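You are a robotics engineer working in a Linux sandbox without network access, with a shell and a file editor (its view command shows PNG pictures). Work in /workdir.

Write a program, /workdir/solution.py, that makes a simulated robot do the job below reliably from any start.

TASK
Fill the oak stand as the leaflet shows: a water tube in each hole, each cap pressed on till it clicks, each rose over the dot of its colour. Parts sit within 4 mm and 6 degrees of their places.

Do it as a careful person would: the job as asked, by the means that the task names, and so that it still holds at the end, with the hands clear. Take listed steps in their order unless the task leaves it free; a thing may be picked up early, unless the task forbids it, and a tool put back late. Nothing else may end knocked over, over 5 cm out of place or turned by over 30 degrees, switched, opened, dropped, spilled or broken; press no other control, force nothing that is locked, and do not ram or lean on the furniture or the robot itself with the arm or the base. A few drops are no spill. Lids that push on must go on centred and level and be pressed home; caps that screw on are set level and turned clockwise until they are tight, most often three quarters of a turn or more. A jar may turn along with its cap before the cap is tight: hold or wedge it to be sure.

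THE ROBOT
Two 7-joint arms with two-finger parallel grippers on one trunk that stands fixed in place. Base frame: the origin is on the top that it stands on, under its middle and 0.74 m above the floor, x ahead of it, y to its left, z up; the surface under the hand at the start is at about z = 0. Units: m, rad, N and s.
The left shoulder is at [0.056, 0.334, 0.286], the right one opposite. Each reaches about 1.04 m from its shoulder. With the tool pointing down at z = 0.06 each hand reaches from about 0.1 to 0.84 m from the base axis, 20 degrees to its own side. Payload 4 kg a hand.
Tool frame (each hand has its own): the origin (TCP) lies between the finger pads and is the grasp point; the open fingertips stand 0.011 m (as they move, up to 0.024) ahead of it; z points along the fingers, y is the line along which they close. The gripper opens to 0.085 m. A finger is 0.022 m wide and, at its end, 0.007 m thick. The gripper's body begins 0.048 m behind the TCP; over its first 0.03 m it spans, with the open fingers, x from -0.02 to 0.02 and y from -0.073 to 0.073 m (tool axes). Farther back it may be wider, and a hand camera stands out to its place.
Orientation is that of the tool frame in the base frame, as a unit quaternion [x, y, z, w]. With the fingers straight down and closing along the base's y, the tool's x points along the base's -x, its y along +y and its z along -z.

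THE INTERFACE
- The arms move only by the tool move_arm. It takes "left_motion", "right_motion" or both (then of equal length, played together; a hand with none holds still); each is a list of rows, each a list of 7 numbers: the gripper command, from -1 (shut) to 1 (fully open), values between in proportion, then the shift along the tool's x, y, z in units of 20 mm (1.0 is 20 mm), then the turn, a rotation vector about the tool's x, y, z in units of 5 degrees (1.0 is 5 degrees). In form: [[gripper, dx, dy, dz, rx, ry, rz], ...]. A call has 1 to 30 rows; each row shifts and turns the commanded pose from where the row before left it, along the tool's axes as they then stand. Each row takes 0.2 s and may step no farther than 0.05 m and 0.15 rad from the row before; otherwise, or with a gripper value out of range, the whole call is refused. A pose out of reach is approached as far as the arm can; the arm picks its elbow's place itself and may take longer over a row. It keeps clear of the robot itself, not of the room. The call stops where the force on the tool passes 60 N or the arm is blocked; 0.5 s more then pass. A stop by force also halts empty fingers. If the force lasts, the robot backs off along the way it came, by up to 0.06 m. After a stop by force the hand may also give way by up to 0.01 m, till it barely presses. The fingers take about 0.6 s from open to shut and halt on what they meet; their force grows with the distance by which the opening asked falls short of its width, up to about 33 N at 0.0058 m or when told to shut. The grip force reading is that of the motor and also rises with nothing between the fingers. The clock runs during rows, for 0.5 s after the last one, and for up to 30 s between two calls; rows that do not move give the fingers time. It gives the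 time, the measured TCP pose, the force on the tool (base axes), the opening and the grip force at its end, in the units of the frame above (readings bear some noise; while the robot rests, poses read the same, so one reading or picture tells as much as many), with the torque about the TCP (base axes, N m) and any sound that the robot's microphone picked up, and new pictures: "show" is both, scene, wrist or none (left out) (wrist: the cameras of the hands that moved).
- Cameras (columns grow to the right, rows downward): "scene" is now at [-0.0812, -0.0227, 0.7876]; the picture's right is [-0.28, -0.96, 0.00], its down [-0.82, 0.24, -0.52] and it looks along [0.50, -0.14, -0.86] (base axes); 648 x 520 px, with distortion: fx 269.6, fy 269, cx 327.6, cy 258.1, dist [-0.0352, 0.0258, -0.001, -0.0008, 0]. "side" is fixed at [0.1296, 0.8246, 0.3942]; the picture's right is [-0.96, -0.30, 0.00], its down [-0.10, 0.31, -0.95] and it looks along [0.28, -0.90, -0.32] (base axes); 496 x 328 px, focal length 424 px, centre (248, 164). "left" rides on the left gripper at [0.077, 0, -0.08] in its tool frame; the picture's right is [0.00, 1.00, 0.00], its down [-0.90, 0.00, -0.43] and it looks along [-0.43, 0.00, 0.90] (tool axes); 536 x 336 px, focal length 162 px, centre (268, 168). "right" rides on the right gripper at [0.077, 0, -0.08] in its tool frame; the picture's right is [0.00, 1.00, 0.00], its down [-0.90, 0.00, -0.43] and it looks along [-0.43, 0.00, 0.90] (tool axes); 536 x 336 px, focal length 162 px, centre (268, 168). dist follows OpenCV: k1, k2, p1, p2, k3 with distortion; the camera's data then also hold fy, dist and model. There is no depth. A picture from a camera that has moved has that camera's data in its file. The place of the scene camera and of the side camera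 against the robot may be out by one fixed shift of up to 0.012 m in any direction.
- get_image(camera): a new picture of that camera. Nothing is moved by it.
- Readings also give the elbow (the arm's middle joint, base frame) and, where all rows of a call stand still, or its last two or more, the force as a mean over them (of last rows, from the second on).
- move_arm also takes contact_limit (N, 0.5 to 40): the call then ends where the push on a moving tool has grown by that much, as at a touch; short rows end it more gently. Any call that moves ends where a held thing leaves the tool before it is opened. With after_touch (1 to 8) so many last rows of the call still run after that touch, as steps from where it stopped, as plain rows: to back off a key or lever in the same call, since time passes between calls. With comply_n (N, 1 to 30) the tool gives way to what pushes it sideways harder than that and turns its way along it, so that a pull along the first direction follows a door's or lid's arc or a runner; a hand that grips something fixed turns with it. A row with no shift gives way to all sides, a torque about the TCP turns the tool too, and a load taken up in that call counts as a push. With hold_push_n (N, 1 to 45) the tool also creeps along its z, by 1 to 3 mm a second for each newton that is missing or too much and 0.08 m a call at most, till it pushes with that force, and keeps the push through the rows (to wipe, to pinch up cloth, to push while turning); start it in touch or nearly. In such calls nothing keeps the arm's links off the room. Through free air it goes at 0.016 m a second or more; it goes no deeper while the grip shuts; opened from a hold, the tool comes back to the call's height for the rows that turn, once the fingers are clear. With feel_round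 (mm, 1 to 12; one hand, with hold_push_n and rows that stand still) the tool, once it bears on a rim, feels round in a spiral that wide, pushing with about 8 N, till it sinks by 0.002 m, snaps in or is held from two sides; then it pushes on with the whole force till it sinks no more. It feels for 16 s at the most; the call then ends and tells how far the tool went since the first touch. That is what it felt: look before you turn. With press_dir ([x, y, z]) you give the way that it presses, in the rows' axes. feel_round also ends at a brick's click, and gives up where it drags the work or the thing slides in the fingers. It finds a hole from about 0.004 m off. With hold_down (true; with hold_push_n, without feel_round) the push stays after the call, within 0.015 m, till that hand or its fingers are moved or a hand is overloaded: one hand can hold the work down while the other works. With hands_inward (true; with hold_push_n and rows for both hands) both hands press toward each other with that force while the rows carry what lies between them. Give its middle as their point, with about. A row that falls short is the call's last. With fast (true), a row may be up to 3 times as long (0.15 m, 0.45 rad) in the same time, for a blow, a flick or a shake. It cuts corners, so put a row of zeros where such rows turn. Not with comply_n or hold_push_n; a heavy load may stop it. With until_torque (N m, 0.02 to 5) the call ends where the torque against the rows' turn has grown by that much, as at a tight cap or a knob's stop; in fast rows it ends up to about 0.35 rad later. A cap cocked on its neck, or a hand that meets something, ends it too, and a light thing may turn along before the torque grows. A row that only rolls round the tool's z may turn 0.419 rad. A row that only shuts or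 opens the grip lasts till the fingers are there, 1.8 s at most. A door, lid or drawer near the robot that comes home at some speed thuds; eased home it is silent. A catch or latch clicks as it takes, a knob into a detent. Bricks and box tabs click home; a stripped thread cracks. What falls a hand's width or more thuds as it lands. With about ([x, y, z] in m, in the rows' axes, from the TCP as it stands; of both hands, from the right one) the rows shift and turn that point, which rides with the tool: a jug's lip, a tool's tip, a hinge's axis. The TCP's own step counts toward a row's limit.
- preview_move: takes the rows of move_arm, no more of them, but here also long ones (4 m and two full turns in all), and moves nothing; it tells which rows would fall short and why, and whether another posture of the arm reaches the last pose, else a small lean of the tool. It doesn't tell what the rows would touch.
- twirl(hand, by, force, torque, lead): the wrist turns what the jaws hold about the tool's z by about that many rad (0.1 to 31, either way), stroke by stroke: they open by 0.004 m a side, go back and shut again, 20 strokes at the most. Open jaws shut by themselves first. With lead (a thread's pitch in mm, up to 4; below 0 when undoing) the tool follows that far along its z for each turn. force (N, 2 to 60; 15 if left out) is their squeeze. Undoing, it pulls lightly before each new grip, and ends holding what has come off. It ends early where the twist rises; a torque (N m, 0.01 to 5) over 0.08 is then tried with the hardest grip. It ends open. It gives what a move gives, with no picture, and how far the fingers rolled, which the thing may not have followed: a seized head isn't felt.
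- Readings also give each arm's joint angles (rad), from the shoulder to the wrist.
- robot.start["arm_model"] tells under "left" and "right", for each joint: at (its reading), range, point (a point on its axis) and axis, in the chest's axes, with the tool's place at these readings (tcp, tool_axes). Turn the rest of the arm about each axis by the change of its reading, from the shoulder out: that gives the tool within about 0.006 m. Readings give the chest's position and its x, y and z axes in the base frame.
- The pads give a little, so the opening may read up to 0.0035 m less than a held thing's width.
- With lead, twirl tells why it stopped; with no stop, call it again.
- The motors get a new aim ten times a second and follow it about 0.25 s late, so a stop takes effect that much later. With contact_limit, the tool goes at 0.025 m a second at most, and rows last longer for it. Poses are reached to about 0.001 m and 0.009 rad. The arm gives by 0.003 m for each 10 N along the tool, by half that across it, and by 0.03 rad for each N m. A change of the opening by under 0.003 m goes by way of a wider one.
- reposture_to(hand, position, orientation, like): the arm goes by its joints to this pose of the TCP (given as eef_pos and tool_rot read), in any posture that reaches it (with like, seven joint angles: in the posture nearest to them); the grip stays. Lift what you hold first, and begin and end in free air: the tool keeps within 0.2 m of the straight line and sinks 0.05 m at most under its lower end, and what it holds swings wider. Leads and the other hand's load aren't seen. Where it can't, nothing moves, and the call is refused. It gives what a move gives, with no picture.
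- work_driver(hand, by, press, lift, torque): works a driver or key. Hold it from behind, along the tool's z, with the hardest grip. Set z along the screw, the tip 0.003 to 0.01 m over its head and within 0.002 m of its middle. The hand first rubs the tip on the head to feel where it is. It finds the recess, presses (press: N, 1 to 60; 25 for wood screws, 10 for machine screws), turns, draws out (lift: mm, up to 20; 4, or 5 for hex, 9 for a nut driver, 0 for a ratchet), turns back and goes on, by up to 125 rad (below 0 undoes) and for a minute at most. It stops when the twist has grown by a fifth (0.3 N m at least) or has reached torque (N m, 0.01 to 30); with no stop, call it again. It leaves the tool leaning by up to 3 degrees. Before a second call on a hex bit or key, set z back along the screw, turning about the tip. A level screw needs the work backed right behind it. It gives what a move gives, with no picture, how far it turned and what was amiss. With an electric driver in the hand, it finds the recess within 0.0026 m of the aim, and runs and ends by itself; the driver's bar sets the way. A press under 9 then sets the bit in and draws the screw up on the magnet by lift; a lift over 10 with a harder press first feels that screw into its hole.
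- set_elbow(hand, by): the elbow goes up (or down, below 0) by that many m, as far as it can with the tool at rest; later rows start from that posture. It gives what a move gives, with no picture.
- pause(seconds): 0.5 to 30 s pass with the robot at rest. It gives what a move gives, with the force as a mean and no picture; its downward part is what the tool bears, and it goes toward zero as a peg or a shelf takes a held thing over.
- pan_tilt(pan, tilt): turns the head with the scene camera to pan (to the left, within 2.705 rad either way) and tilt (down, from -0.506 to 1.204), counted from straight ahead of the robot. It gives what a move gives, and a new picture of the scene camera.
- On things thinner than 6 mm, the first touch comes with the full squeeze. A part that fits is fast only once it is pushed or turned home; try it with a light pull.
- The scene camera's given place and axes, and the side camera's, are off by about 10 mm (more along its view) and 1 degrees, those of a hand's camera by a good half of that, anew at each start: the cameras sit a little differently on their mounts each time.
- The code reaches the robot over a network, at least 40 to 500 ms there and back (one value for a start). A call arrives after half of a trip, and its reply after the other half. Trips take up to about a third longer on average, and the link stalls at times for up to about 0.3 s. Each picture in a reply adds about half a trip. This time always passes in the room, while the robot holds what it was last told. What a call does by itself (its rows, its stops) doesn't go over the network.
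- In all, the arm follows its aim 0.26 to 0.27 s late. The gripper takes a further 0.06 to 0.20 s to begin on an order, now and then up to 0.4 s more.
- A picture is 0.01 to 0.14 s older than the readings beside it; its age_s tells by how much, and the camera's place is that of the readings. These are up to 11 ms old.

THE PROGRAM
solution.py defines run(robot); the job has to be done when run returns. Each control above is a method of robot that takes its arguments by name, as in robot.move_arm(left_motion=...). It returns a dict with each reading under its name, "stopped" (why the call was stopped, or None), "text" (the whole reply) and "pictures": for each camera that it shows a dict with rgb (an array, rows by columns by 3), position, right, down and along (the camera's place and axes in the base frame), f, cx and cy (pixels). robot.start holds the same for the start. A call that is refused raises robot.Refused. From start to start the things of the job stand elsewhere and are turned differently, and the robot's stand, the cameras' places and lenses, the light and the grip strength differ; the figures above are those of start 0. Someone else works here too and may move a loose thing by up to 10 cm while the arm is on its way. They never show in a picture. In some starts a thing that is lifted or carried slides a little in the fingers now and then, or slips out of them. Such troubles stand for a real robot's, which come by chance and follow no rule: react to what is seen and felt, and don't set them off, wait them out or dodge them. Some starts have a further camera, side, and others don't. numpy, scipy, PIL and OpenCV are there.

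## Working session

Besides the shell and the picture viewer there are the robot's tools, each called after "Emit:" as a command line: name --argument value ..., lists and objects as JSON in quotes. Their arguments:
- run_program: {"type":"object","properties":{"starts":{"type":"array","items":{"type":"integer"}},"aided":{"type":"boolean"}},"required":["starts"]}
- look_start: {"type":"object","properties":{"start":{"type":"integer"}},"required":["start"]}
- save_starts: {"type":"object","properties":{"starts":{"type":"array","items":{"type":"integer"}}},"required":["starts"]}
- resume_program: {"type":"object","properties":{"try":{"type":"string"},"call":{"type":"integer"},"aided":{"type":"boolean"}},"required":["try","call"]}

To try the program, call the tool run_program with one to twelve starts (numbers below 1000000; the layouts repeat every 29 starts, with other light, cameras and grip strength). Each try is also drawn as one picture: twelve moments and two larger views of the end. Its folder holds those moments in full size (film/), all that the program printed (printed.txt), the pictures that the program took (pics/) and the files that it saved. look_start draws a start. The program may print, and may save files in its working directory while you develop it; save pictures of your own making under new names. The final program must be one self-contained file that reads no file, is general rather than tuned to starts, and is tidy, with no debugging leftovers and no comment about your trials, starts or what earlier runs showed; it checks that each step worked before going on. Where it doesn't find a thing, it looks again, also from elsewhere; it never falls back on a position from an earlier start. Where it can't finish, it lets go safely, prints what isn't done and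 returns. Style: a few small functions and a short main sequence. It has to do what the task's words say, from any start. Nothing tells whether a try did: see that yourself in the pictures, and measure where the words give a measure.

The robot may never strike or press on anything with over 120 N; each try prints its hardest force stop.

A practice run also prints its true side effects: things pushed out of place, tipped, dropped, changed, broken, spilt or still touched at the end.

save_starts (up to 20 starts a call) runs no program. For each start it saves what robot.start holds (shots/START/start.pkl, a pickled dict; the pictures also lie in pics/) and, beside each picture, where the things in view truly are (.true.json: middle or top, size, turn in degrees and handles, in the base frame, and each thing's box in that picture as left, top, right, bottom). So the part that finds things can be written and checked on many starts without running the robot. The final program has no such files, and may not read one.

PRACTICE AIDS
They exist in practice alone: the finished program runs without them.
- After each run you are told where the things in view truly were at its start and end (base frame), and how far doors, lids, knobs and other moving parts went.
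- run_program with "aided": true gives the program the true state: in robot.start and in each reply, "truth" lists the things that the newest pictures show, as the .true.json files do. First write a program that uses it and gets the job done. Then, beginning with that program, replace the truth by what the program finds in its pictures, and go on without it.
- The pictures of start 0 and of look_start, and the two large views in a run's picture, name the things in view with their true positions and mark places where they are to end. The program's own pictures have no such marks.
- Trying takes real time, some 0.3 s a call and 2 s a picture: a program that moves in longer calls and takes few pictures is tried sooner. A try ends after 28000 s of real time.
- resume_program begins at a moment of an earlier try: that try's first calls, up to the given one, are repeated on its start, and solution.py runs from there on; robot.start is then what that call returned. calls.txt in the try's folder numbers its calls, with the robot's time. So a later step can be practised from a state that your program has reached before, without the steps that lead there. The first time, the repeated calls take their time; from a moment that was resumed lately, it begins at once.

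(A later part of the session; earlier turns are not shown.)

```bash
cd /workdir && sed -n 400,1000p main.py
```

```text
    def clearness(view):
        height = norm(np.diff(view.project(put(dot, [-0.012 * Z, 0.012 * Z])), axis=0))
        facing = put(inv(dot), view.pose[:3, 3])[0] < 0
        return np.nan_to_num((view.colour(disc).max() - view.colour(strip).max()) * min(height, 6) * facing)

    return hue(max(views, key=clearness).colour(disc))


# ---------------------------------------------------------------- arms

class Arm:
    """One arm: its readings, its room to move and its moves."""

    def __init__(self, cell, side):
        self.cell, self.side, self.sign = cell, side, 1 if side == 'left' else -1
        self.opening, self.load = 0.085, np.zeros((0, 4))
        self.camera = Camera(cell.reply['pictures'][side], self.pose)
        self.shoulder = np.add(cell.reply['chest position'], cell.reply['arm_model'][side]['point'][1])
        self.home = hand_pose([0.35, self.sign * 0.47, 0.35], 180)

    def read(self, name):
        return self.cell.reply[f'{self.side}_{name}']

    @property
    def pose(self):
        return pose(self.read('eef_pos'), Rotation.from_quat(self.read('tool_rot')).as_rotvec())

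    @property
    def other(self):
        return self.cell.right if self.side == 'left' else self.cell.left

    def rows(self, path):
        steps = [inv(A) @ B for A, B in zip([self.pose] + path, path)]
        return [[self.opening / 0.0425 - 1, *(S[:3, 3] / 0.02).tolist(), *(np.degrees(turn_of(S)) / 5).tolist()]
                for S in steps]

    def follow(self, path, **options):
        """Plays the path; False if it ended early."""
        rows = self.rows(path)
        for i in range(0, len(rows), 30):
            self.cell.reply = reply = self.cell.robot.move_arm(**{self.side + '_motion': rows[i:i + 30]}, **options)
            if reply['stopped'] or 'out of reach' in reply['text']:
                return False
        return True

    def go(self, goal, step=0.02, **options):
        return self.follow(between(self.pose, goal, step), **options)

    def shift(self, by, step=0.02, **options):
        return self.go(pose(by) @ self.pose, step, **options)

    def settle(self, point, target):
        """Corrects the tool's place until its point is on the target."""
        for _ in range(4):
            self.follow([self.pose])
            if norm(target - put(self.pose, point)) < 0.0006:
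                break
            self.shift(target - put(self.pose, point))

    def set_opening(self, width):
        self.opening = float(width)
        self.follow([self.pose] * 2)

    def look(self):
        self.follow([self.pose], show='wrist')
        return View(self.cell.reply['pictures'][self.side], self.camera, self.pose)

    def clearance(self, poses, opening=None, alone=False):
        """For each pose, the gap between the hand with its load and everything known."""
        spheres = np.vstack([hand_spheres(self.opening if opening is None else opening), self.load])
        boxes = self.cell.boxes() + [(self.other.pose @ pose([0.015, 0, -0.17]), (0.17, 0.14, 0.38))] * (not alone)
        return (box_distance(boxes, np.array([put(T, spheres[:, :3]) for T in poses])) - spheres[:, 3]).min(1)

    def comfort(self, poses):
        """For each pose, how far the wrist is inside the shell that it can reach."""
        span = norm(np.array([put(T, -0.31 * Z) for T in poses]) - self.shoulder, axis=1)
        return np.minimum(span - 0.25, 0.72 - span)

    def last_joint(self, goal):
        """About where the last joint would stand at the goal after rolling the short way, in degrees."""
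        turned = [bearing(put(T, -0.31 * Z) - self.shoulder) for T in (self.pose, goal)]
        roll = np.degrees(swing_and_roll(self.pose, goal)[1]) + wrap(turned[1] - turned[0])
        return np.degrees(self.read('joint angles')[6]) + self.sign * roll

    def can_follow(self, path):
        every = (len(path) - 1) // 30 + 1
        try:
            reply = self.cell.robot.preview_move(**{self.side + '_motion': self.rows(path[::-every][::-1])})
        except self.cell.robot.Refused:
            return False
        return 'every row is in reach' in reply['text']

    def route(self, goal, then=()):
        """The lowest free path up, across and down to the goal from which the poses in then can be reached."""
        start, previews, joint = self.pose, 0, abs(self.last_joint(goal))
        margin = min(0.012, *self.clearance([start, goal]) - 0.002)
        onward = [T for A, B in zip([goal, *then], then) for T in between(A, B)]
        lowest = max(start[2, 3], goal[2, 3])
        heights = [lowest] + [h for h in (0.15, 0.22, 0.3, 0.38) if h > lowest + 0.02]
        for height, long_way in product(heights, [joint > 180] + [joint <= 180] * int(abs(joint - 180) < 35)):
            A, B = (pose(Z * (height - T[2, 3])) @ T for T in (start, goal))
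            path = between(start, A) + between(A, B, long_way=long_way) + between(B, goal)
            if previews < 3 and self.comfort(path).min() > -0.03 and self.clearance(path).min() > margin:
                previews += 1
                if self.can_follow(path + onward):
                    return path

    def visit(self, goals, gap=0.012):
        """Goes to the first of the goals that is clear and can be reached."""
        for k in np.flatnonzero((self.comfort(goals) > 0) & (self.clearance(goals) > gap))[:8]:
            path = self.route(goals[k])
            if path:
                return self.follow(path)
        return False

    def park(self):
        """Takes the hand out of the way, high at its own side, and untwists the arm."""
        easy = np.array([-0.65, 0.2, -0.3, 1.65, 0.05, 1.3, 0.3])
        if norm(self.pose[:3, 3] - self.home[:3, 3]) > 0.01 and not self.visit([self.home]):
            self.shift(Z * max(self.home[2, 3] - self.pose[2, 3], 0), 0.04)
        if abs(self.read('joint angles') - easy).max() > 0.7:
            try:
                self.cell.reply = self.cell.robot.reposture_to(
                    hand=self.side, position=self.home[:3, 3].tolist(), like=easy.tolist(),
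                    orientation=Rotation.from_matrix(self.home[:3, :3]).as_quat().tolist())
            except self.cell.robot.Refused:
                pass


def hand_spheres(opening):
    """The hand, its camera and the wrist as spheres (x, y, z, radius) in the tool frame."""
    w, tip = opening / 2, 0.024 - 0.013 * (opening / 0.085) ** 2
    finger = [(x, w + 0.004, tip - z, 0.005) for x in (-0.007, 0.007) for z in (0.005, 0.018)]
    finger += [(0, w + 0.007, tip - 0.036, 0.012), (0, w / 2 + 0.025, -0.04, 0.02), (0, 0.04, -0.068, 0.025)]
    trunk = [(0, 0, -z, 0.045) for z in (0.11, 0.15, 0.19, 0.23, 0.27, 0.32)]
    trunk += [(0.077, 0, -0.085, 0.022), (0.055, 0, -0.11, 0.025), (-0.055, 0, -0.17, 0.035)]
    return np.vstack([finger, np.multiply(finger, [1, -1, 1, 1]), trunk])


# ---------------------------------------------------------------- the workplace

class Cell:
    """The robot and what is known about the things in front of it."""

    def __init__(self, robot):
        self.robot, self.reply = robot, robot.start
        self.arms = self.left, self.right = Arm(self, 'left'), Arm(self, 'right')
        picture = robot.start['pictures']['scene']
        self.stand, _ = spot_stand(View(picture, Camera(picture)))
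        self.dots, self.furniture = [], []
        self.loose = []  # (kind, pose, hue) of the parts that lie about
        self.filled = [0] * 5  # how many of the steps are done at each hole

    def seat(self, kind, hole):
        """Where a part belongs; the holes count from the left."""
        return self.stand @ pose([0, (2 - hole) * PITCH, kind.seat - HOLE_DEPTH])

    def placed(self):
        return [(kind, self.seat(kind, hole)) for hole, count in enumerate(self.filled) for kind in STEPS[:count]]

    def boxes(self):
        table, stand = (pose(-Z / 2), (4, 4, 1)), (self.stand @ pose(-Z * STAND[2] / 2), STAND)
        wall = (pose(self.stand[:3, 3] + X * 0.99), (1, 4, 4))
        robot = [(pose(Z / 2), (0.09, 0.08, 1)), (pose([0.02, 0, 0.11]), (0.1, 0.05, 0.06))]
        robot += [(pose(arm.shoulder * [1, 1, 0.5]), (0.085, 0.085, 0.4)) for arm in self.arms]
        parts = [box_round(*item[:2]) for item in self.placed() + self.loose]
        return [table, stand, wall] + robot + self.furniture + parts


def overviews(cell, closer=0.):
    """Pictures of the whole table from both hands."""
    views = []
    for arm in cell.arms:
        arm.other.park()
        for ahead, aside, height, yaw, tilt in ((0.14, 0.42, 0.25, 70, 20), (0.24, 0.22, 0.3, 25, 0), (0.03, 0.1, 0.24, 0, 25)):
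            if arm.visit([hand_pose([cell.stand[0, 3] + ahead + more, arm.sign * (aside + closer), height],
                                    arm.sign * yaw, tilt) for more in (0, 0.04, 0.08)]):
                views.append(arm.look())
    return views


def stand_views(cell):
    """Pictures of the stand from all round, from both hands; the first ones show its dots."""
    views = []
    for arm in cell.arms[::-1]:
        arm.other.park()
        for yaw, height, ahead, asides in ((0, 0.125, -0.03, (0.13, 0.1, 0.07)), (90, 0.13, 0, (0.04, -0.04, -0.1)),
                                           (180, 0.2, -0.02, (0.04, -0.04)), (180, 0.125, 0.02, (0.04, -0.04)),
                                           (270, 0.13, 0, (0.04, -0.04, -0.1))):
            if arm.visit([hand_pose([cell.stand[0, 3] + ahead, arm.sign * aside + (yaw > 0) * cell.stand[1, 3], height],
                                    arm.sign * yaw, tilt) for tilt in (0, -15, 15) for aside in asides]):
                views.append(arm.look())
    return views


def take_stock(cell, views):
    """Notes the furniture and the loose parts that the views show."""
    cell.furniture, cell.loose = spot_furniture(views), []
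    for view in views:
        view.claim(put(cell.furniture[-1][0], corners([0, 0.42, 0.28]) - 0.05 * X + 0.012 * Z))
    for kind, part in cell.placed():
        claim(kind, part, views)
    for kind in (TUBE, ROSE, CAP):
        missing = sum(count <= STEPS.index(kind) for count in cell.filled)
        cell.loose += [(kind, part, blossom_hue(part, views) if kind is ROSE else None)
                       for part in spot_parts(kind, views, missing)]


def get_bearings(cell):
    """Finds the stand, the errors of the hands' cameras, the dots' colours and the loose things."""
    wide = overviews(cell)
    views = wide + stand_views(cell)
    rough, _ = max((spot_stand(view, cell.stand) for view in wide), key=lambda found: found[1])
    cell.stand, shares = fit(corners(STAND) - Z * STAND[2] / 2, rough, views, (0.02, 0.02, 0, 0, 0, 0.1), (-1e-4, 1),
                             'wood', (12, 8, 5, 3, 2, 2), 12, [arm.camera for arm in cell.arms])
    if np.median(shares) < 0.5:
        raise Setback('the stand was not found')
    cell.dots = np.array([dot_hue(cell.seat(TUBE, hole), views) for hole in range(5)])
    take_stock(cell, wide)


# ---------------------------------------------------------------- picking up

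def grip_pose(kind, part, roll, tilt):
    """The hand round the part, with the fingertips just above what it lies on."""
    hand = part @ hand_pose(Z * kind.grip, roll, tilt) @ pose(-Z * kind.depth)
    tips = put(hand, corners([0.022, kind.opening, 0]) + 0.023 * Z)[:, 2].min()
    return pose(Z * max(put(part, lathe(kind.bulk))[:, 2].min() + 0.003 - tips, 0)) @ hand


def places(arm, kind, hole, hold):
    """(cost, pose over the hole, pose when seated) for each way round that the hand can set the part in."""
    seats = [arm.cell.seat(kind, hole) @ pose(turn=Z * np.radians(yaw)) @ inv(hold) for yaw in range(0, 360, 15)]
    rise = entry_height(kind) - kind.seat + HOVER
    overs = [pose(Z * rise) @ T for T in seats]
    gap = np.minimum(arm.clearance(seats, kind.opening, True), arm.clearance(overs, kind.opening, True))
    ease = np.minimum(arm.comfort(seats), arm.comfort(overs))
    wanted = heading(-45 if kind is ROSE else 180)
    options = [(angle((T @ arm.camera.mount)[:2, 3] - (T @ hold)[:2, 3], wanted[:2]) / 90
                + max(0.02 - gap[k], 0) * 100 + max(0.05 - ease[k], 0) * 30, overs[k], T)
               for k, T in enumerate(seats) if gap[k] > 0 and ease[k] > 0]
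    return sorted(options, key=lambda option: option[0])


def grips(cell, kind, part, hole):
    """(arm, roll, tilt) for each way to take the part from which it can be set in, the best first."""
    options = []
    for arm, tilt in product(cell.arms, kind.tilts):
        onward = places(arm, kind, hole, inv(hand_pose(Z * kind.grip, 0, tilt) @ pose(-Z * kind.depth)))
        hands = [grip_pose(kind, part, roll, tilt) for roll in range(0, 360, 15)]
        gap, ease = arm.clearance(hands, kind.opening, True), arm.comfort(hands)
        for k, hand in enumerate(hands):
            if onward and gap[k] > 0 and ease[k] > 0 and abs(hand[2, 1]) < 0.2 and hand[2, 2] < -0.45:
                twist = angle(hand[:2, 0], (hand[:3, 3] - arm.shoulder)[:2])
                cost = (angle(hand[:3, 2], -Z) / 20 + max(twist - 135, 0) / 30 + angle(hand[:3, 0], -X) / 300
                        + max(0.015 - box_gap(arm, kind, hand), 0) * 200 + max(0.05 - ease[k], 0) * 30)
                options.append((cost + onward[0][0], arm, 15 * k, tilt))
    return [option[1:] for option in sorted(options, key=lambda option: option[0])]


def box_gap(arm, kind, hand):
    """The gap between the hand and the things beside it, leaving out what the part lies on."""
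    spheres = hand_spheres(kind.opening)
    lowest = (put(hand, spheres[:, :3])[:, 2] - spheres[:, 3]).min()
    boxes = [(T, size) for T, size in arm.cell.boxes() if put(T, corners(size))[:, 2].max() > lowest]
    return (box_distance(boxes, put(hand, spheres[:, :3])) - spheres[:, 3]).min()


def look_again(kind, part, views):
    """The pose of a loose part from close views; a Setback if it is not there."""
    upright = part[2, 2] > 0.7
    slack = (0.005, 0.005, 0.002, 0, 0, 0) if upright else (0.004, 0.005, 0.008, 0.06, 0.04, 0)
    shown = (0.027 if upright and kind is TUBE else -1, 0.095)
    found, shares = measure(kind, part, views, slack, kind.marks[0, 2], shown)
    if shares[-1] < 0.45:
        raise Setback(f'the {kind.name} is not where it was seen')
    return found


def approach(cell, kind, part, hole):
    """Brings a hand over the part; gives the arm and the roll and tilt of its grip."""
    for arm, roll, tilt in grips(cell, kind, part, hole)[:20]:
        arm.other.park()
        hand = grip_pose(kind, part, roll, tilt)
        path = arm.route(pose(Z * 0.09) @ hand, [hand])
        if path and arm.follow(path):
            return arm, roll, tilt
    raise Setback(f'the {kind.name} cannot be reached')


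def squeeze_gently(arm):
    """Closes in small steps until the fingers hold with a few newtons, which does not crush a rose."""
    width = arm.opening
    while width > 0.015:
        arm.set_opening(width + 0.004)
        arm.set_opening(width - 0.0026)
        width = arm.read('opening')
        if arm.read('grip_force') > 3 and width - arm.opening > 0.0018:
            return


def holding(arm, kind):
    least = 0.015 if kind is ROSE else 2 * kind.bulk[0][0] - 0.005
    return arm.read('opening') > least and arm.read('grip_force') > 1.5


def pick(cell, kind, part, hole):
    """Takes up the part; gives the arm and the part's pose in its hand."""
    arm, roll, tilt = approach(cell, kind, part, hole)
    views = [arm.look()]
    part = look_again(kind, part, views)
    arm.opening = kind.opening
    arm.go(pose(Z * 0.035) @ grip_pose(kind, part, roll, tilt))
    part = look_again(kind, part, views + [arm.look()])
    hand = grip_pose(kind, part, roll, tilt)
    arm.go(pose(Z * 0.03) @ hand)
    if not arm.shift(Z * (hand[2, 3] - arm.pose[2, 3]), 0.005, contact_limit=4):
        blocked = arm.pose[2, 3] - hand[2, 3] > 0.005
        arm.shift(Z * (0.05 if blocked else 0.003))
        if blocked:
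            raise Setback(f'the fingers met something beside the {kind.name}')
    squeeze_gently(arm) if kind is ROSE else arm.set_opening(0)
    hold = inv(arm.pose) @ part
    hold[1, 3] -= put(hold, Z * kind.grip)[1]
    caught = holding(arm, kind)
    if not caught:
        arm.set_opening(kind.opening)
    arm.opening = arm.opening
    arm.shift(Z * 0.06, 0.012)
    if not (caught and holding(arm, kind)):
        raise Setback(f'the {kind.name} did not come up')
    return arm, hold


# ---------------------------------------------------------------- setting in

def entry_height(kind):
    """How high over the hole's floor the opening is that takes the part."""
    return {'tube': HOLE_DEPTH, 'cap': 0.08, 'rose': 0.084}[kind.name]


def load_spheres(kind, hold):
    radius, z = np.transpose(kind.bulk)
    stations = np.linspace(radius[0], z[-1] - min(radius[-1], z[-1] / 2), 9)
    return np.column_stack([put(hold, stations[:, None] * Z), np.interp(stations, z, radius)])


def watch(arm, kind, point):
    """Brings the other hand to where its camera sees the point from the side; False if there is no such place."""
    own = bearing((arm.pose @ arm.camera.mount)[:3, 3] - point)
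    along = bearing(arm.cell.stand[:3, 1])
    options = []
    for side, (distance, tilt) in product(range(0, 360, 15), ((0.26, -20), (0.32, -20), (0.28, 0))):
        eye = point + distance * (heading(side) * 0.87 + Z / 2)
        goal = hand_pose(eye, side + 180, tilt) @ pose(-arm.other.camera.mount[:3, 3])
        cost = abs(abs(wrap(side - own)) - kind.apart) / 30 + abs(heading(side) @ heading(along)) ** 4 + distance * 5
        if cost < 4 and box_distance(arm.cell.boxes(), np.linspace(point, eye, 20)[2:]).min() > 0.005:
            options.append((cost + max(0.05 - arm.other.comfort([goal])[0], 0) * 30, goal))
    return bool(options) and arm.other.visit([goal for _, goal in sorted(options, key=lambda option: option[0])], 0.015)


def carry(arm, kind, hole, hold):
    """Brings the part over its hole."""
    options = places(arm, kind, hole, hold)
    arm.load = load_spheres(kind, hold)
    paths = (arm.route(over, [seated]) for _, over, seated in options[:12])
    path = next((path for path in paths if path), None)
    done = bool(path) and arm.follow(path)
    arm.load = arm.load[:0]
    if not done or not holding(arm, kind):
        raise Setback(f'the {kind.name} did not get to the stand')


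def mouth_of(cell, kind, hole, views):
    """The middle of the opening that takes the part, with z along the way in."""
    floor = cell.seat(TUBE, hole)
    if kind is TUBE:
        return floor @ pose(Z * HOLE_DEPTH)
    below = STEPS[STEPS.index(kind) - 1]
    top, shares = seated_pose(cell, below, hole, views)
    if shares.max() < 0.4:
        raise Setback(f'the {below.name} in hole {hole + 1} was not seen')
    mouth = put(top, Z * below.bulk[-1][1])
    return axis_pose(mouth, mouth - floor[:3, 3])


def seated_pose(cell, kind, hole, views):
    if kind is TUBE:
        return measure(TUBE, cell.seat(TUBE, hole), views, (0.001, 0.001, 0.002, 0.04, 0.04, 0), 0.02, (0.043, 1))
    return fit(lathe(CAP.profile), cell.seat(CAP, hole), views, (0.003, 0.003, 0.002, 0, 0, 0), (0.002, 1),
               reaches=(6, 4, 2, 2))


def line_up(arm, kind, hole, hold, eyes):
    """Measures the part in the hand and its opening, and moves it over that; gives the hold and the opening."""
    for _ in range(4):
        views = [eye.look() for eye in eyes]
        if not holding(arm, kind):
            break
        turn = 0.15 if kind is ROSE else 0.02
        slack = (0.004, 0.002 if kind is ROSE else 0.0005, 0.004, turn, 0.2, 0)
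        guess = arm.pose @ aligned_to_fingers(hold)
        part, shares = measure(kind, guess, views, slack, kind.grip, (-1, 0.095))
        if shares.max() < 0.35:
            break
        hold, mouth = inv(arm.pose) @ part, mouth_of(arm.cell, kind, hole, views)
        goal = aligned(part, mouth @ pose(Z * HOVER))
        if norm(goal[:3, 3] - part[:3, 3]) < 0.008 and angle(goal[:3, 2], part[:3, 2]) < 5:
            return hold, mouth
        if arm.clearance([goal @ inv(hold)])[0] < 0 or not arm.go(goal @ inv(hold)):
            break
    raise Setback(f'the {kind.name} could not be lined up')


def aligned_to_fingers(hold):
    """The hold rolled about the part's axis so that its y is along the fingers' line of closing."""
    return hold @ pose(turn=Z * np.radians(bearing(hold[1, :3]) - 90))


def push_in(arm, kind, hold, mouth):
    """Lowers the part into its opening; True if it went all the way, and a cap clicked."""
    axis, way = mouth[:3, 2], entry_height(kind) - kind.seat
    above = aligned(arm.pose @ hold, mouth @ pose(Z * 0.006))
    arm.go(above @ inv(hold), 0.012)
    arm.settle(hold[:3, 3], above[:3, 3])

    def left_to_go():
        return (put(arm.pose, hold[:3, 3]) - mouth[:3, 3]) @ axis + way

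    arm.shift(-axis * (left_to_go() + (-0.004 if kind is ROSE else 0.006)), 0.005, contact_limit=3)
    if kind is not CAP:
        return left_to_go() < 0.012
    for force in (6, 12):
        if 'snap' in arm.cell.reply['text'] or left_to_go() > 0.005:
            break
        arm.shift(-axis * 0.008, 0.002, contact_limit=force)
    return 'snap' in arm.cell.reply['text']


def set_in(arm, kind, hole, hold):
    """Sets the carried part in, stands it upright and lets go."""
    cell = arm.cell
    eyes = [arm] + [arm.other] * watch(arm, kind, put(arm.pose @ hold, -Z * 0.01))
    for _ in range(4):
        hold, mouth = line_up(arm, kind, hole, hold, eyes)
        if push_in(arm, kind, hold, mouth) and holding(arm, kind):
            break
        arm.shift(Z * (mouth[2, 3] + HOVER - put(arm.pose, hold[:3, 3])[2]), 0.01)
    else:
        raise Setback(f'the {kind.name} did not go in')
    if angle(mouth[:3, 2], Z) > 1.5:
        part = arm.pose @ hold
        upright = pose(Z * (part[2, 3] + 0.001 - cell.seat(kind, hole)[2, 3])) @ cell.seat(kind, hole)
        arm.go(aligned(part, upright) @ inv(hold), 0.004)
    arm.set_opening(kind.opening)
    arm.go(arm.pose @ pose(-Z * 0.05))
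    if not is_seated(cell, kind, hole, [eye.look() for eye in eyes]):
        raise Setback(f'the {kind.name} did not stay in place')


def is_seated(cell, kind, hole, views):
    seat = cell.seat(kind, hole)
    if kind is ROSE:
        return norm(blossom_hue(seat, views) - cell.dots[hole]) < 0.4
    part, shares = seated_pose(cell, kind, hole, views)
    return shares.max() > 0.4 and abs(part[2, 3] - seat[2, 3]) < 0.004


# ---------------------------------------------------------------- the job

def next_part(cell, kind, hole):
    """Takes the loose part for this hole off the list; None if none is known."""
    for k, (other, part, colour) in enumerate(cell.loose):
        if other is kind and (colour is None or norm(cell.dots - colour, axis=1).argmin() == hole):
            return cell.loose.pop(k)[1]


def put_down(arm, taken_at):
    """Lets go of what the hand may still hold, where it was taken from."""
    if arm.opening < 0.085 and arm.read('grip_force') > 1.5 and arm.read('opening') > 0.003:
        path = arm.route(taken_at)
        if path:
            arm.follow(path)
        arm.shift(-Z * 0.06, 0.005, contact_limit=3)
        arm.set_opening(arm.read('opening') + 0.02)
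        arm.shift(Z * 0.06)
    arm.set_opening(0.085)


def fill(cell, kind, hole):
    """Does one step at one hole, looking round anew after each setback; False if it cannot be done."""
    for attempt in range(6):
        part, arm = next_part(cell, kind, hole), None
        try:
            if part is None:
                raise Setback(f'no {kind.name} was seen')
            arm, hold = pick(cell, kind, part, hole)
            taken_at = arm.pose
            carry(arm, kind, hole, hold)
            set_in(arm, kind, hole, hold)
            cell.filled[hole] += 1
            arm.opening = 0.085
            return True
        except Setback as setback:
            print(f'hole {hole + 1}: {setback}')
            if arm:
                put_down(arm, taken_at)
            for arm in cell.arms:
                arm.opening = 0.085
            take_stock(cell, overviews(cell, 0.04 * (-1) ** attempt))
    return False


def run(robot):
    cell = Cell(robot)
    try:
        cell.left.park()
        get_bearings(cell)
        for step, kind in enumerate(STEPS):
            if step == 1:
                take_stock(cell, overviews(cell))
            for hole in range(5):
                if cell.filled[hole] == step and not fill(cell, kind, hole):
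                    print(f'not done: the {kind.name} of hole {hole + 1} from the left')
    except Setback as setback:
        print(f'not done: {setback}')
    for arm in cell.arms:
        arm.park()
```

```bash
cd /workdir && cat dev.py off.py e1.py calls.py load.py truth.py tile.py
```

```text
class Logged:
    def __init__(self, robot):
        self.robot, self.start, self.Refused, self.log = robot, robot.start, robot.Refused, []
        self.keep('start', {}, robot.start)
    def keep(self, name, args, reply):
        r = dict(reply)
        r['pictures'] = {c: {k: v for k, v in p.items() if k != 'rgb'} for c, p in reply.get('pictures', {}).items()}
        self.log.append((name, args, r))
    def __getattr__(self, name):
        def call(**args):
            try: reply = getattr(self.robot, name)(**args)
            except self.Refused as e:
                say('REFUSED', name, str(e)[:200]); raise
            self.keep(name, args, reply)
            if name != 'preview_move':
                extra = [l[:150] for l in reply['text'].split('\n') if not l.startswith(('left_', 'right_', 'chest', 'head', 'time', 'pictures', 'left joints', 'right joints'))]
                if extra: say('    .', name, extra)
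            return reply
        return call

def say(*t):
    print(len(LOG.log) - 1, *t, file=OUT, flush=True)
def mm(v): return np.round(np.asarray(v) * 1000, 1)
def ps(T): return f'{mm(T[:3,3])} lean {angle(T[:3,2],Z):.1f}@{bearing(T[:3,2]):.0f}'
def truth_near(kind, T):
    c = put(T, Z * kind.bulk[-1][1] / 2)
    for n, a, r in LOG.log[:-4:-1]:
        ts = [t for t in r.get('truth') or [] if {'tube': 'water', 'cap': 'cap', 'rose': 'single'}[kind.name] in t['name']]
        if ts:
            t = min(ts, key=lambda t: norm(t['centre'] - c))
            return f"err {mm(c - t['centre'])} true tilt {t['tilt']}"
    return ''
def spy(name, after):
    f = globals()[name]
    def g(*a, **k):
        r = f(*a, **k); after(r, *a, **k); return r
    globals()[name] = g
spy('measure', lambda r, kind, guess, views, slack, pivot, *a: say('  measure', kind.name, ps(r[0]), 'moved', mm((inv(guess) @ r[0] @ pose(Z * pivot))[:3, 3] - Z * pivot), 'turned %.1f' % angle(guess[:3, 2], r[0][:3, 2]), r[1].round(2), truth_near(kind, r[0])))
spy('seated_pose', lambda r, cell, kind, hole, views: say('  seated', kind.name, mm((r[0] @ pose(Z * kind.bulk[-1][1]))[:3, 3] - put(cell.seat(kind, hole), Z * kind.bulk[-1][1])), r[1].round(2), truth_near(kind, r[0])))
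spy('approach', lambda r, cell, kind, part, hole: say('PICK', kind.name, hole, r[0].side, r[1:], ps(part), 't=%.0f' % cell.reply['time']))
spy('pick', lambda r, *a: say('  picked', mm(r[0].read('opening')), r[0].read('grip_force')))
spy('carry', lambda r, arm, *a: say('  carried', mm(arm.pose[:3, 3]), 'cam', round(bearing(arm.pose[:3, 0])), mm(arm.read('opening')), arm.read('grip_force'), np.round(arm.read('joint angles'), 1)))
spy('watch', lambda r, arm, kind, point: say('  watch', r, round(bearing((arm.other.pose @ arm.other.camera.mount)[:3, 3] - point))))
spy('push_in', lambda r, arm, kind, hold, mouth: say('  push', r, 'foot', mm(put(arm.pose, hold[:3, 3]) - mouth[:3, 3]), 'F', arm.read('force')))
spy('is_seated', lambda r, cell, kind, hole, views: say('  is_seated', r, truth_near(kind, cell.seat(kind, hole))))
spy('take_stock', lambda r, cell, views: say('STOCK', len(views), [(mm(T[:2, 3]), round(bearing(T[:3, 0]))) for T, s in cell.furniture], *[f'\n    {k.name} {ps(p)} ' + (str(norm(cell.dots - c, axis=1).round(2)) if c is not None else '') for k, p, c in cell.loose]))
spy('get_bearings', lambda r, cell: say('STAND', ps(cell.stand), cell.dots.round(2).tolist()))
_init = Setback.__init__
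def _setback(self, *a): say('SETBACK', *a); _init(self, *a)
Setback.__init__ = _setback

_run = run
def run(robot):
    import pickle
    global LOG, OUT
    np.set_printoptions(suppress=True, linewidth=200)
    OUT = open('out.txt', 'w')
    LOG = Logged(robot)
    try:
        _run(LOG)
    finally:
        pickle.dump(LOG.log, open('log.pkl', 'wb'))
from main import *
from load import *
from truth import things
import time
np.set_printoptions(precision=2,suppress=True,linewidth=190)
def tool(r,s): return pose(r[s+'_eef_pos'],Rotation.from_quat(r[s+'_tool_rot']).as_rotvec())
def views_of(run):
    L=load(run); cams={s:Camera(pic(L,0,s),tool(L[0][2],s)) for s in ('left','right')}
    V=[]
    for i,(n,a,r) in enumerate(L):
        for s in cams:
            if n=='move_arm' and s in r['pictures']:
                v=View(pic(L,i,s),cams[s],tool(r,s)); v.i=i; v.side=s; v.file=r['pictures'][s]['file']; V.append(v)
    p=pic(L,0,'scene')
    return L,cams,V,spot_stand(View(p,Camera(p)))[0]
def calib(cams,V,rough):
    T=max((spot_stand(v,rough) for v in V if v.pose[2,3]>0.26),key=lambda t:t[1])[0]
    return fit(corners(STAND)-Z*STAND[2]/2,T,V,(0.02,0.02,0,0,0,0.1),(-1e-4,1),'wood',(12,8,5,3,2,2),12,list(cams.values()))
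if __name__=='__main__':
  for s in (8,14,19,26):
    L,cams,V,rough=views_of(f'019_start{s}')
    t=time.time(); T,sh=calib(cams,V,rough)
    print(s,len(V),T[:3,3]*1000,np.degrees(turn_of(T)[2]),sh,round(time.time()-t,1))
    for c in cams.values(): print('  ',c.error[:3]*1000,np.degrees(c.error[3:]),c.tint)
    for side in cams:
        W=[v for v in V if v.side==side]
        E=[]
        for t in things(s):
            c=np.array(t['centre'])
            if 'tube' in t['name']:
                P,q=fit(lathe([(0.0085,0),(0.0085,0.08)]),pose(c-Z*0.04),W,(.01,.01,.01,0,0,0),(0.03,1),reaches=(3,2,2))
                E.append((P[:3,3]+Z*0.04-c)*1000)
        print('  tubes',side,np.mean(E,0),np.std(E,0))
from off import *
import sys
class R: pass
for s in (8,14,19,26):
    L,cams,V,rough=views_of(f'019_start{s}')
    T,sh=calib(cams,V,rough)
    r=R(); r.start=dict(L[0][2]); r.start['pictures']={c:pic(L,0,c) for c in ('left','right','scene')}
    cell=Cell(r); cell.stand=T
    for a in cell.arms: a.camera=cams[a.side]
    cell.dots = np.array([dot_hue(cell.seat(TUBE, hole), V) for hole in range(5)])
    t0=time.time(); take_stock(cell,V[-6:]); print(s,'time',time.time()-t0,[(T[:2,3]*1000,round(bearing(T[:3,0]))) for T,_ in cell.furniture])
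    for kind,P,c in list(cell.loose):
        nm={'tube':'water','cap':'cap','rose':'single'}[kind.name]
        tr=np.array([t['centre'] for t in things(s) if nm in t['name']]); m=put(P,Z*kind.bulk[-1][1]/2); d=norm(tr-m,axis=1)
        k=[i for i,x in enumerate(cell.loose) if x[1] is P][0]; item=cell.loose.pop(k)
        t0=time.time(); g=grips(cell,kind,P,2)
        cell.loose.append(item)
        print('  ',kind.name,m*1000,'err %.1f'%(d.min()*1000),'' if c is None else norm(cell.dots-c,axis=1),len(g),[(a.side,r,t) for a,r,t in g[:2]],round(time.time()-t0,1))
import sys,numpy as np
from load import load
from main import *
def show(run,lo=0,hi=99999):
    L=load(run)
    for i,(n,a,r) in enumerate(L):
        if not lo<=i<hi: continue
        if n=='preview_move':
            print(i,'preview',list(a)[0][0],len(list(a.values())[0]),r['text'].replace('\n',' | ')[:230]); continue
        if n!='move_arm': print(i,n,a); continue
        s='left' if 'left_motion' in a else 'right'
        T=pose(r[s+'_eef_pos'],Rotation.from_quat(r[s+'_tool_rot']).as_rotvec())
        extra=[l[:120] for l in r['text'].split('\n') if not l.startswith(('left_','right_','chest','head','time','pictures','left joints','right joints'))]
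        print(i,s[0],len(a[s+'_motion']),'t%.0f'%r['time'],np.round(T[:3,3]*1000,1),'yaw %.0f tilt %.0f'%(np.degrees(np.arctan2(-T[0,1],T[1,1])),np.degrees(np.arcsin(T[2,0]))),'q7 %.2f'%r[s+'_joint angles'][6],'op %.1f/%.1f'%(r[s+'_opening']*1000,r[s+'_grip_force']),'F',r[s+'_force'],[p['file'][-13:-4] for p in r['pictures'].values()] or '',extra or '')
if __name__=='__main__': show(sys.argv[1],*map(int,sys.argv[2:]))
import pickle,cv2,numpy as np,os,glob
def load(run):
    L=pickle.load(open(f'/workdir/runs/{run}/log.pkl','rb'))
    for cam in ('left','right','scene','side'):
        files=sorted(glob.glob(f'/workdir/runs/{run}/pics/*_{cam}.png'),key=lambda f:int(os.path.basename(f).split('_')[0]))
        ps=[r['pictures'][cam] for n,a,r in L if cam in r['pictures']]
        if len(ps)!=len(files): print('mismatch',cam,len(ps),len(files))
        for p,f in zip(ps,files): p['file']=f
    return L
def pic(L,i,cam):
    p=dict(L[i][2]['pictures'][cam]); p['rgb']=cv2.imread(p['file'])[...,::-1].copy(); return p
import json,pickle,numpy as np
def things(s):
    out=[]
    for n in ['scene','right','left','side']:
        try: d=json.load(open(f'/workdir/shots/{s}/pics/000_{n}.true.json'))
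        except FileNotFoundError: continue
        for t in d['things']:
            if not any(t['name']==o['name'] and t['centre']==o['centre'] for o in out): out.append(t)
    return out
if __name__=='__main__':
  for s in range(29):
    T=things(s)
    print(s,'caps',[tuple(t['centre'][:3]) for t in T if 'cap' in t['name']])
    print('   tubes',np.round(np.mean([t['centre'] for t in T if 'tube' in t['name']],0),3),[t['yaw'] for t in T if 'tube' in t['name']][0],'rest',[(t['centre'],t['yaw']) for t in T if 'rest' in t['name']], set(t['name'] for t in T)-{'water tube','single rose','pierced cap','stem rest'})
import sys,cv2,numpy as np
out=sys.argv[1]; s=float(sys.argv[2]); cols=int(sys.argv[3]); ims=[]
for p in sys.argv[4:]:
    crop=None
    if '@' in p: p,c=p.split('@'); crop=list(map(int,c.split(',')))
    im=cv2.imread(p)
    if crop: im=im[crop[1]:crop[3],crop[0]:crop[2]]
    im=cv2.resize(im,None,fx=s,fy=s,interpolation=cv2.INTER_CUBIC if s>=1 else cv2.INTER_AREA)
    cv2.putText(im,p.split('/')[-1][:-4],(3,14),0,0.5,(0,0,255),1); ims.append(im)
H=max(i.shape[0] for i in ims);W=max(i.shape[1] for i in ims)
ims=[cv2.copyMakeBorder(i,0,H-i.shape[0],0,W-i.shape[1],0) for i in ims]
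while len(ims)%cols: ims.append(ims[0]*0)
cv2.imwrite(out,np.vstack([np.hstack(ims[i:i+cols]) for i in range(0,len(ims),cols)]))
```

```bash
cd /workdir && cat main.py dev.py > solution.py && python -c "import solution" && ls runs | tail -5
```

```text
018_start0
019_start14
019_start19
019_start26
019_start8
```

View /workdir/start0/pics/000_scene.png

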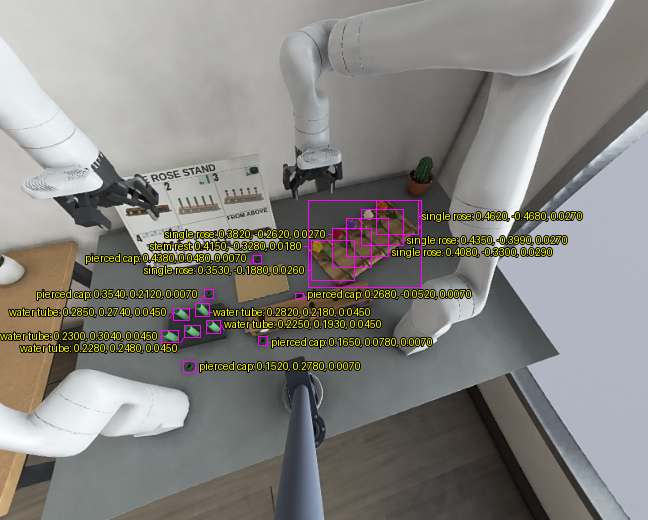

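Emit:
run_program --starts '[0]' --aided true

```text
start 0: the program ran to its end; ended at 3459 s after 1948 calls; force stops 0; side effects: none; picture: runs/020_start0/film.png
truly, at the start (base frame, m): water tube middle [0.23, 0.304, 0.045], turned -92.0 degrees; single rose middle [0.435, -0.399, 0.027], turned -69.0 degrees; water tube middle [0.228, 0.248, 0.045], turned -92.0 degrees; single rose middle [0.353, -0.188, 0.026], turned -62.0 degrees; water tube middle [0.225, 0.193, 0.045], turned -92.0 degrees; single rose middle [0.462, -0.468, 0.027], turned -67.0 degrees; water tube middle [0.285, 0.274, 0.045], turned -92.0 degrees; single rose middle [0.382, -0.262, 0.027], turned -70.0 degrees; water tube middle [0.282, 0.218, 0.045], turned -92.0 degrees; single rose middle [0.408, -0.33, 0.029], turned -65.0 degrees; pierced cap middle [0.165, 0.078, 0.007], turned 11.0 degrees; pierced cap middle [0.438, 0.048, 0.007], turned 144.0 degrees; pierced cap middle [0.354, 0.212, 0.007], turned 131.0 degrees; pierced cap middle [0.152, 0.278, 0.007], turned 107.0 degrees; pierced cap middle [0.268, -0.052, 0.007], turned 12.0 degrees; stem rest middle [0.415, -0.328, 0.018], turned -69.0 degrees
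truly, at the end (base frame, m): water tube middle [0.214, -0.008, 0.052], turned -127.0 degrees; single rose middle [0.435, -0.399, 0.027], turned -69.0 degrees; water tube middle [0.216, -0.224, 0.052], turned -76.0 degrees; single rose middle [0.352, -0.188, 0.026], turned -62.0 degrees; water tube middle [0.215, -0.151, 0.052], turned -93.0 degrees; single rose middle [0.462, -0.468, 0.027], turned -67.0 degrees; water tube middle [0.215, -0.079, 0.052], turned -94.0 degrees; single rose middle [0.382, -0.262, 0.027], turned -70.0 degrees; water tube middle [0.216, 0.065, 0.052], turned -93.0 degrees; single rose middle [0.408, -0.33, 0.029], turned -66.0 degrees; pierced cap middle [0.166, 0.078, 0.007], turned 16.0 degrees; pierced cap middle [0.216, 0.065, 0.09], turned 146.0 degrees; pierced cap middle [0.2, -0.097, 0.063], turned -25.0 degrees; pierced cap middle [0.214, -0.008, 0.09], turned -88.0 degrees; pierced cap middle [0.216, -0.224, 0.09], turned 16.0 degrees; stem rest middle [0.415, -0.327, 0.018], turned -69.0 degrees
hole 1: the tube cannot be reached
hole 1: the cap is not where it was seen
hole 1: the cap did not get to the stand
hole 2: the cap could not be lined up
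hole 3: the cap could not be lined up
hole 3: the cap could not be lined up
hole 3: the cap could not be lined up
hole 3: the cap could not be lined up
hole 3: the cap could not be lined up
hole 3: the cap could not be lined up
not done: the cap of hole 3 from the left
hole 4: the cap could not be lined up
hole 4: the cap could not be lined up
hole 4: the cap could not be lined up
hole 4: the cap could not be lined up
hole 4: the cap is not where it was seen
hole 4: the cap could not be lined up
not done: the cap of hole 4 from the left
hole 1: the fingers met something beside the rose
hole 1: the fingers met something beside the rose
hole 1: the fingers met something beside the rose
hole 1: the fingers met something beside the rose
hole 1: the fingers met something beside the rose
hole 1: the rose did not come up
not done: the rose of hole 1 from the left
hole 2: the rose did not come up
hole 2: the rose did not come up
hole 2: the rose did not come up
hole 2: the fingers met something beside the rose
hole 2: the rose did not come up
hole 2: the fingers met something beside the rose
not done: the rose of hole 2 from the left
hole 5: the rose did not come up
hole 5: the fingers met something beside the rose
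hole 5: the rose did not come up
hole 5: the rose did not come up
hole 5: the rose did not come up
hole 5: the rose did not come up
not done: the rose of hole 5 from the left
```

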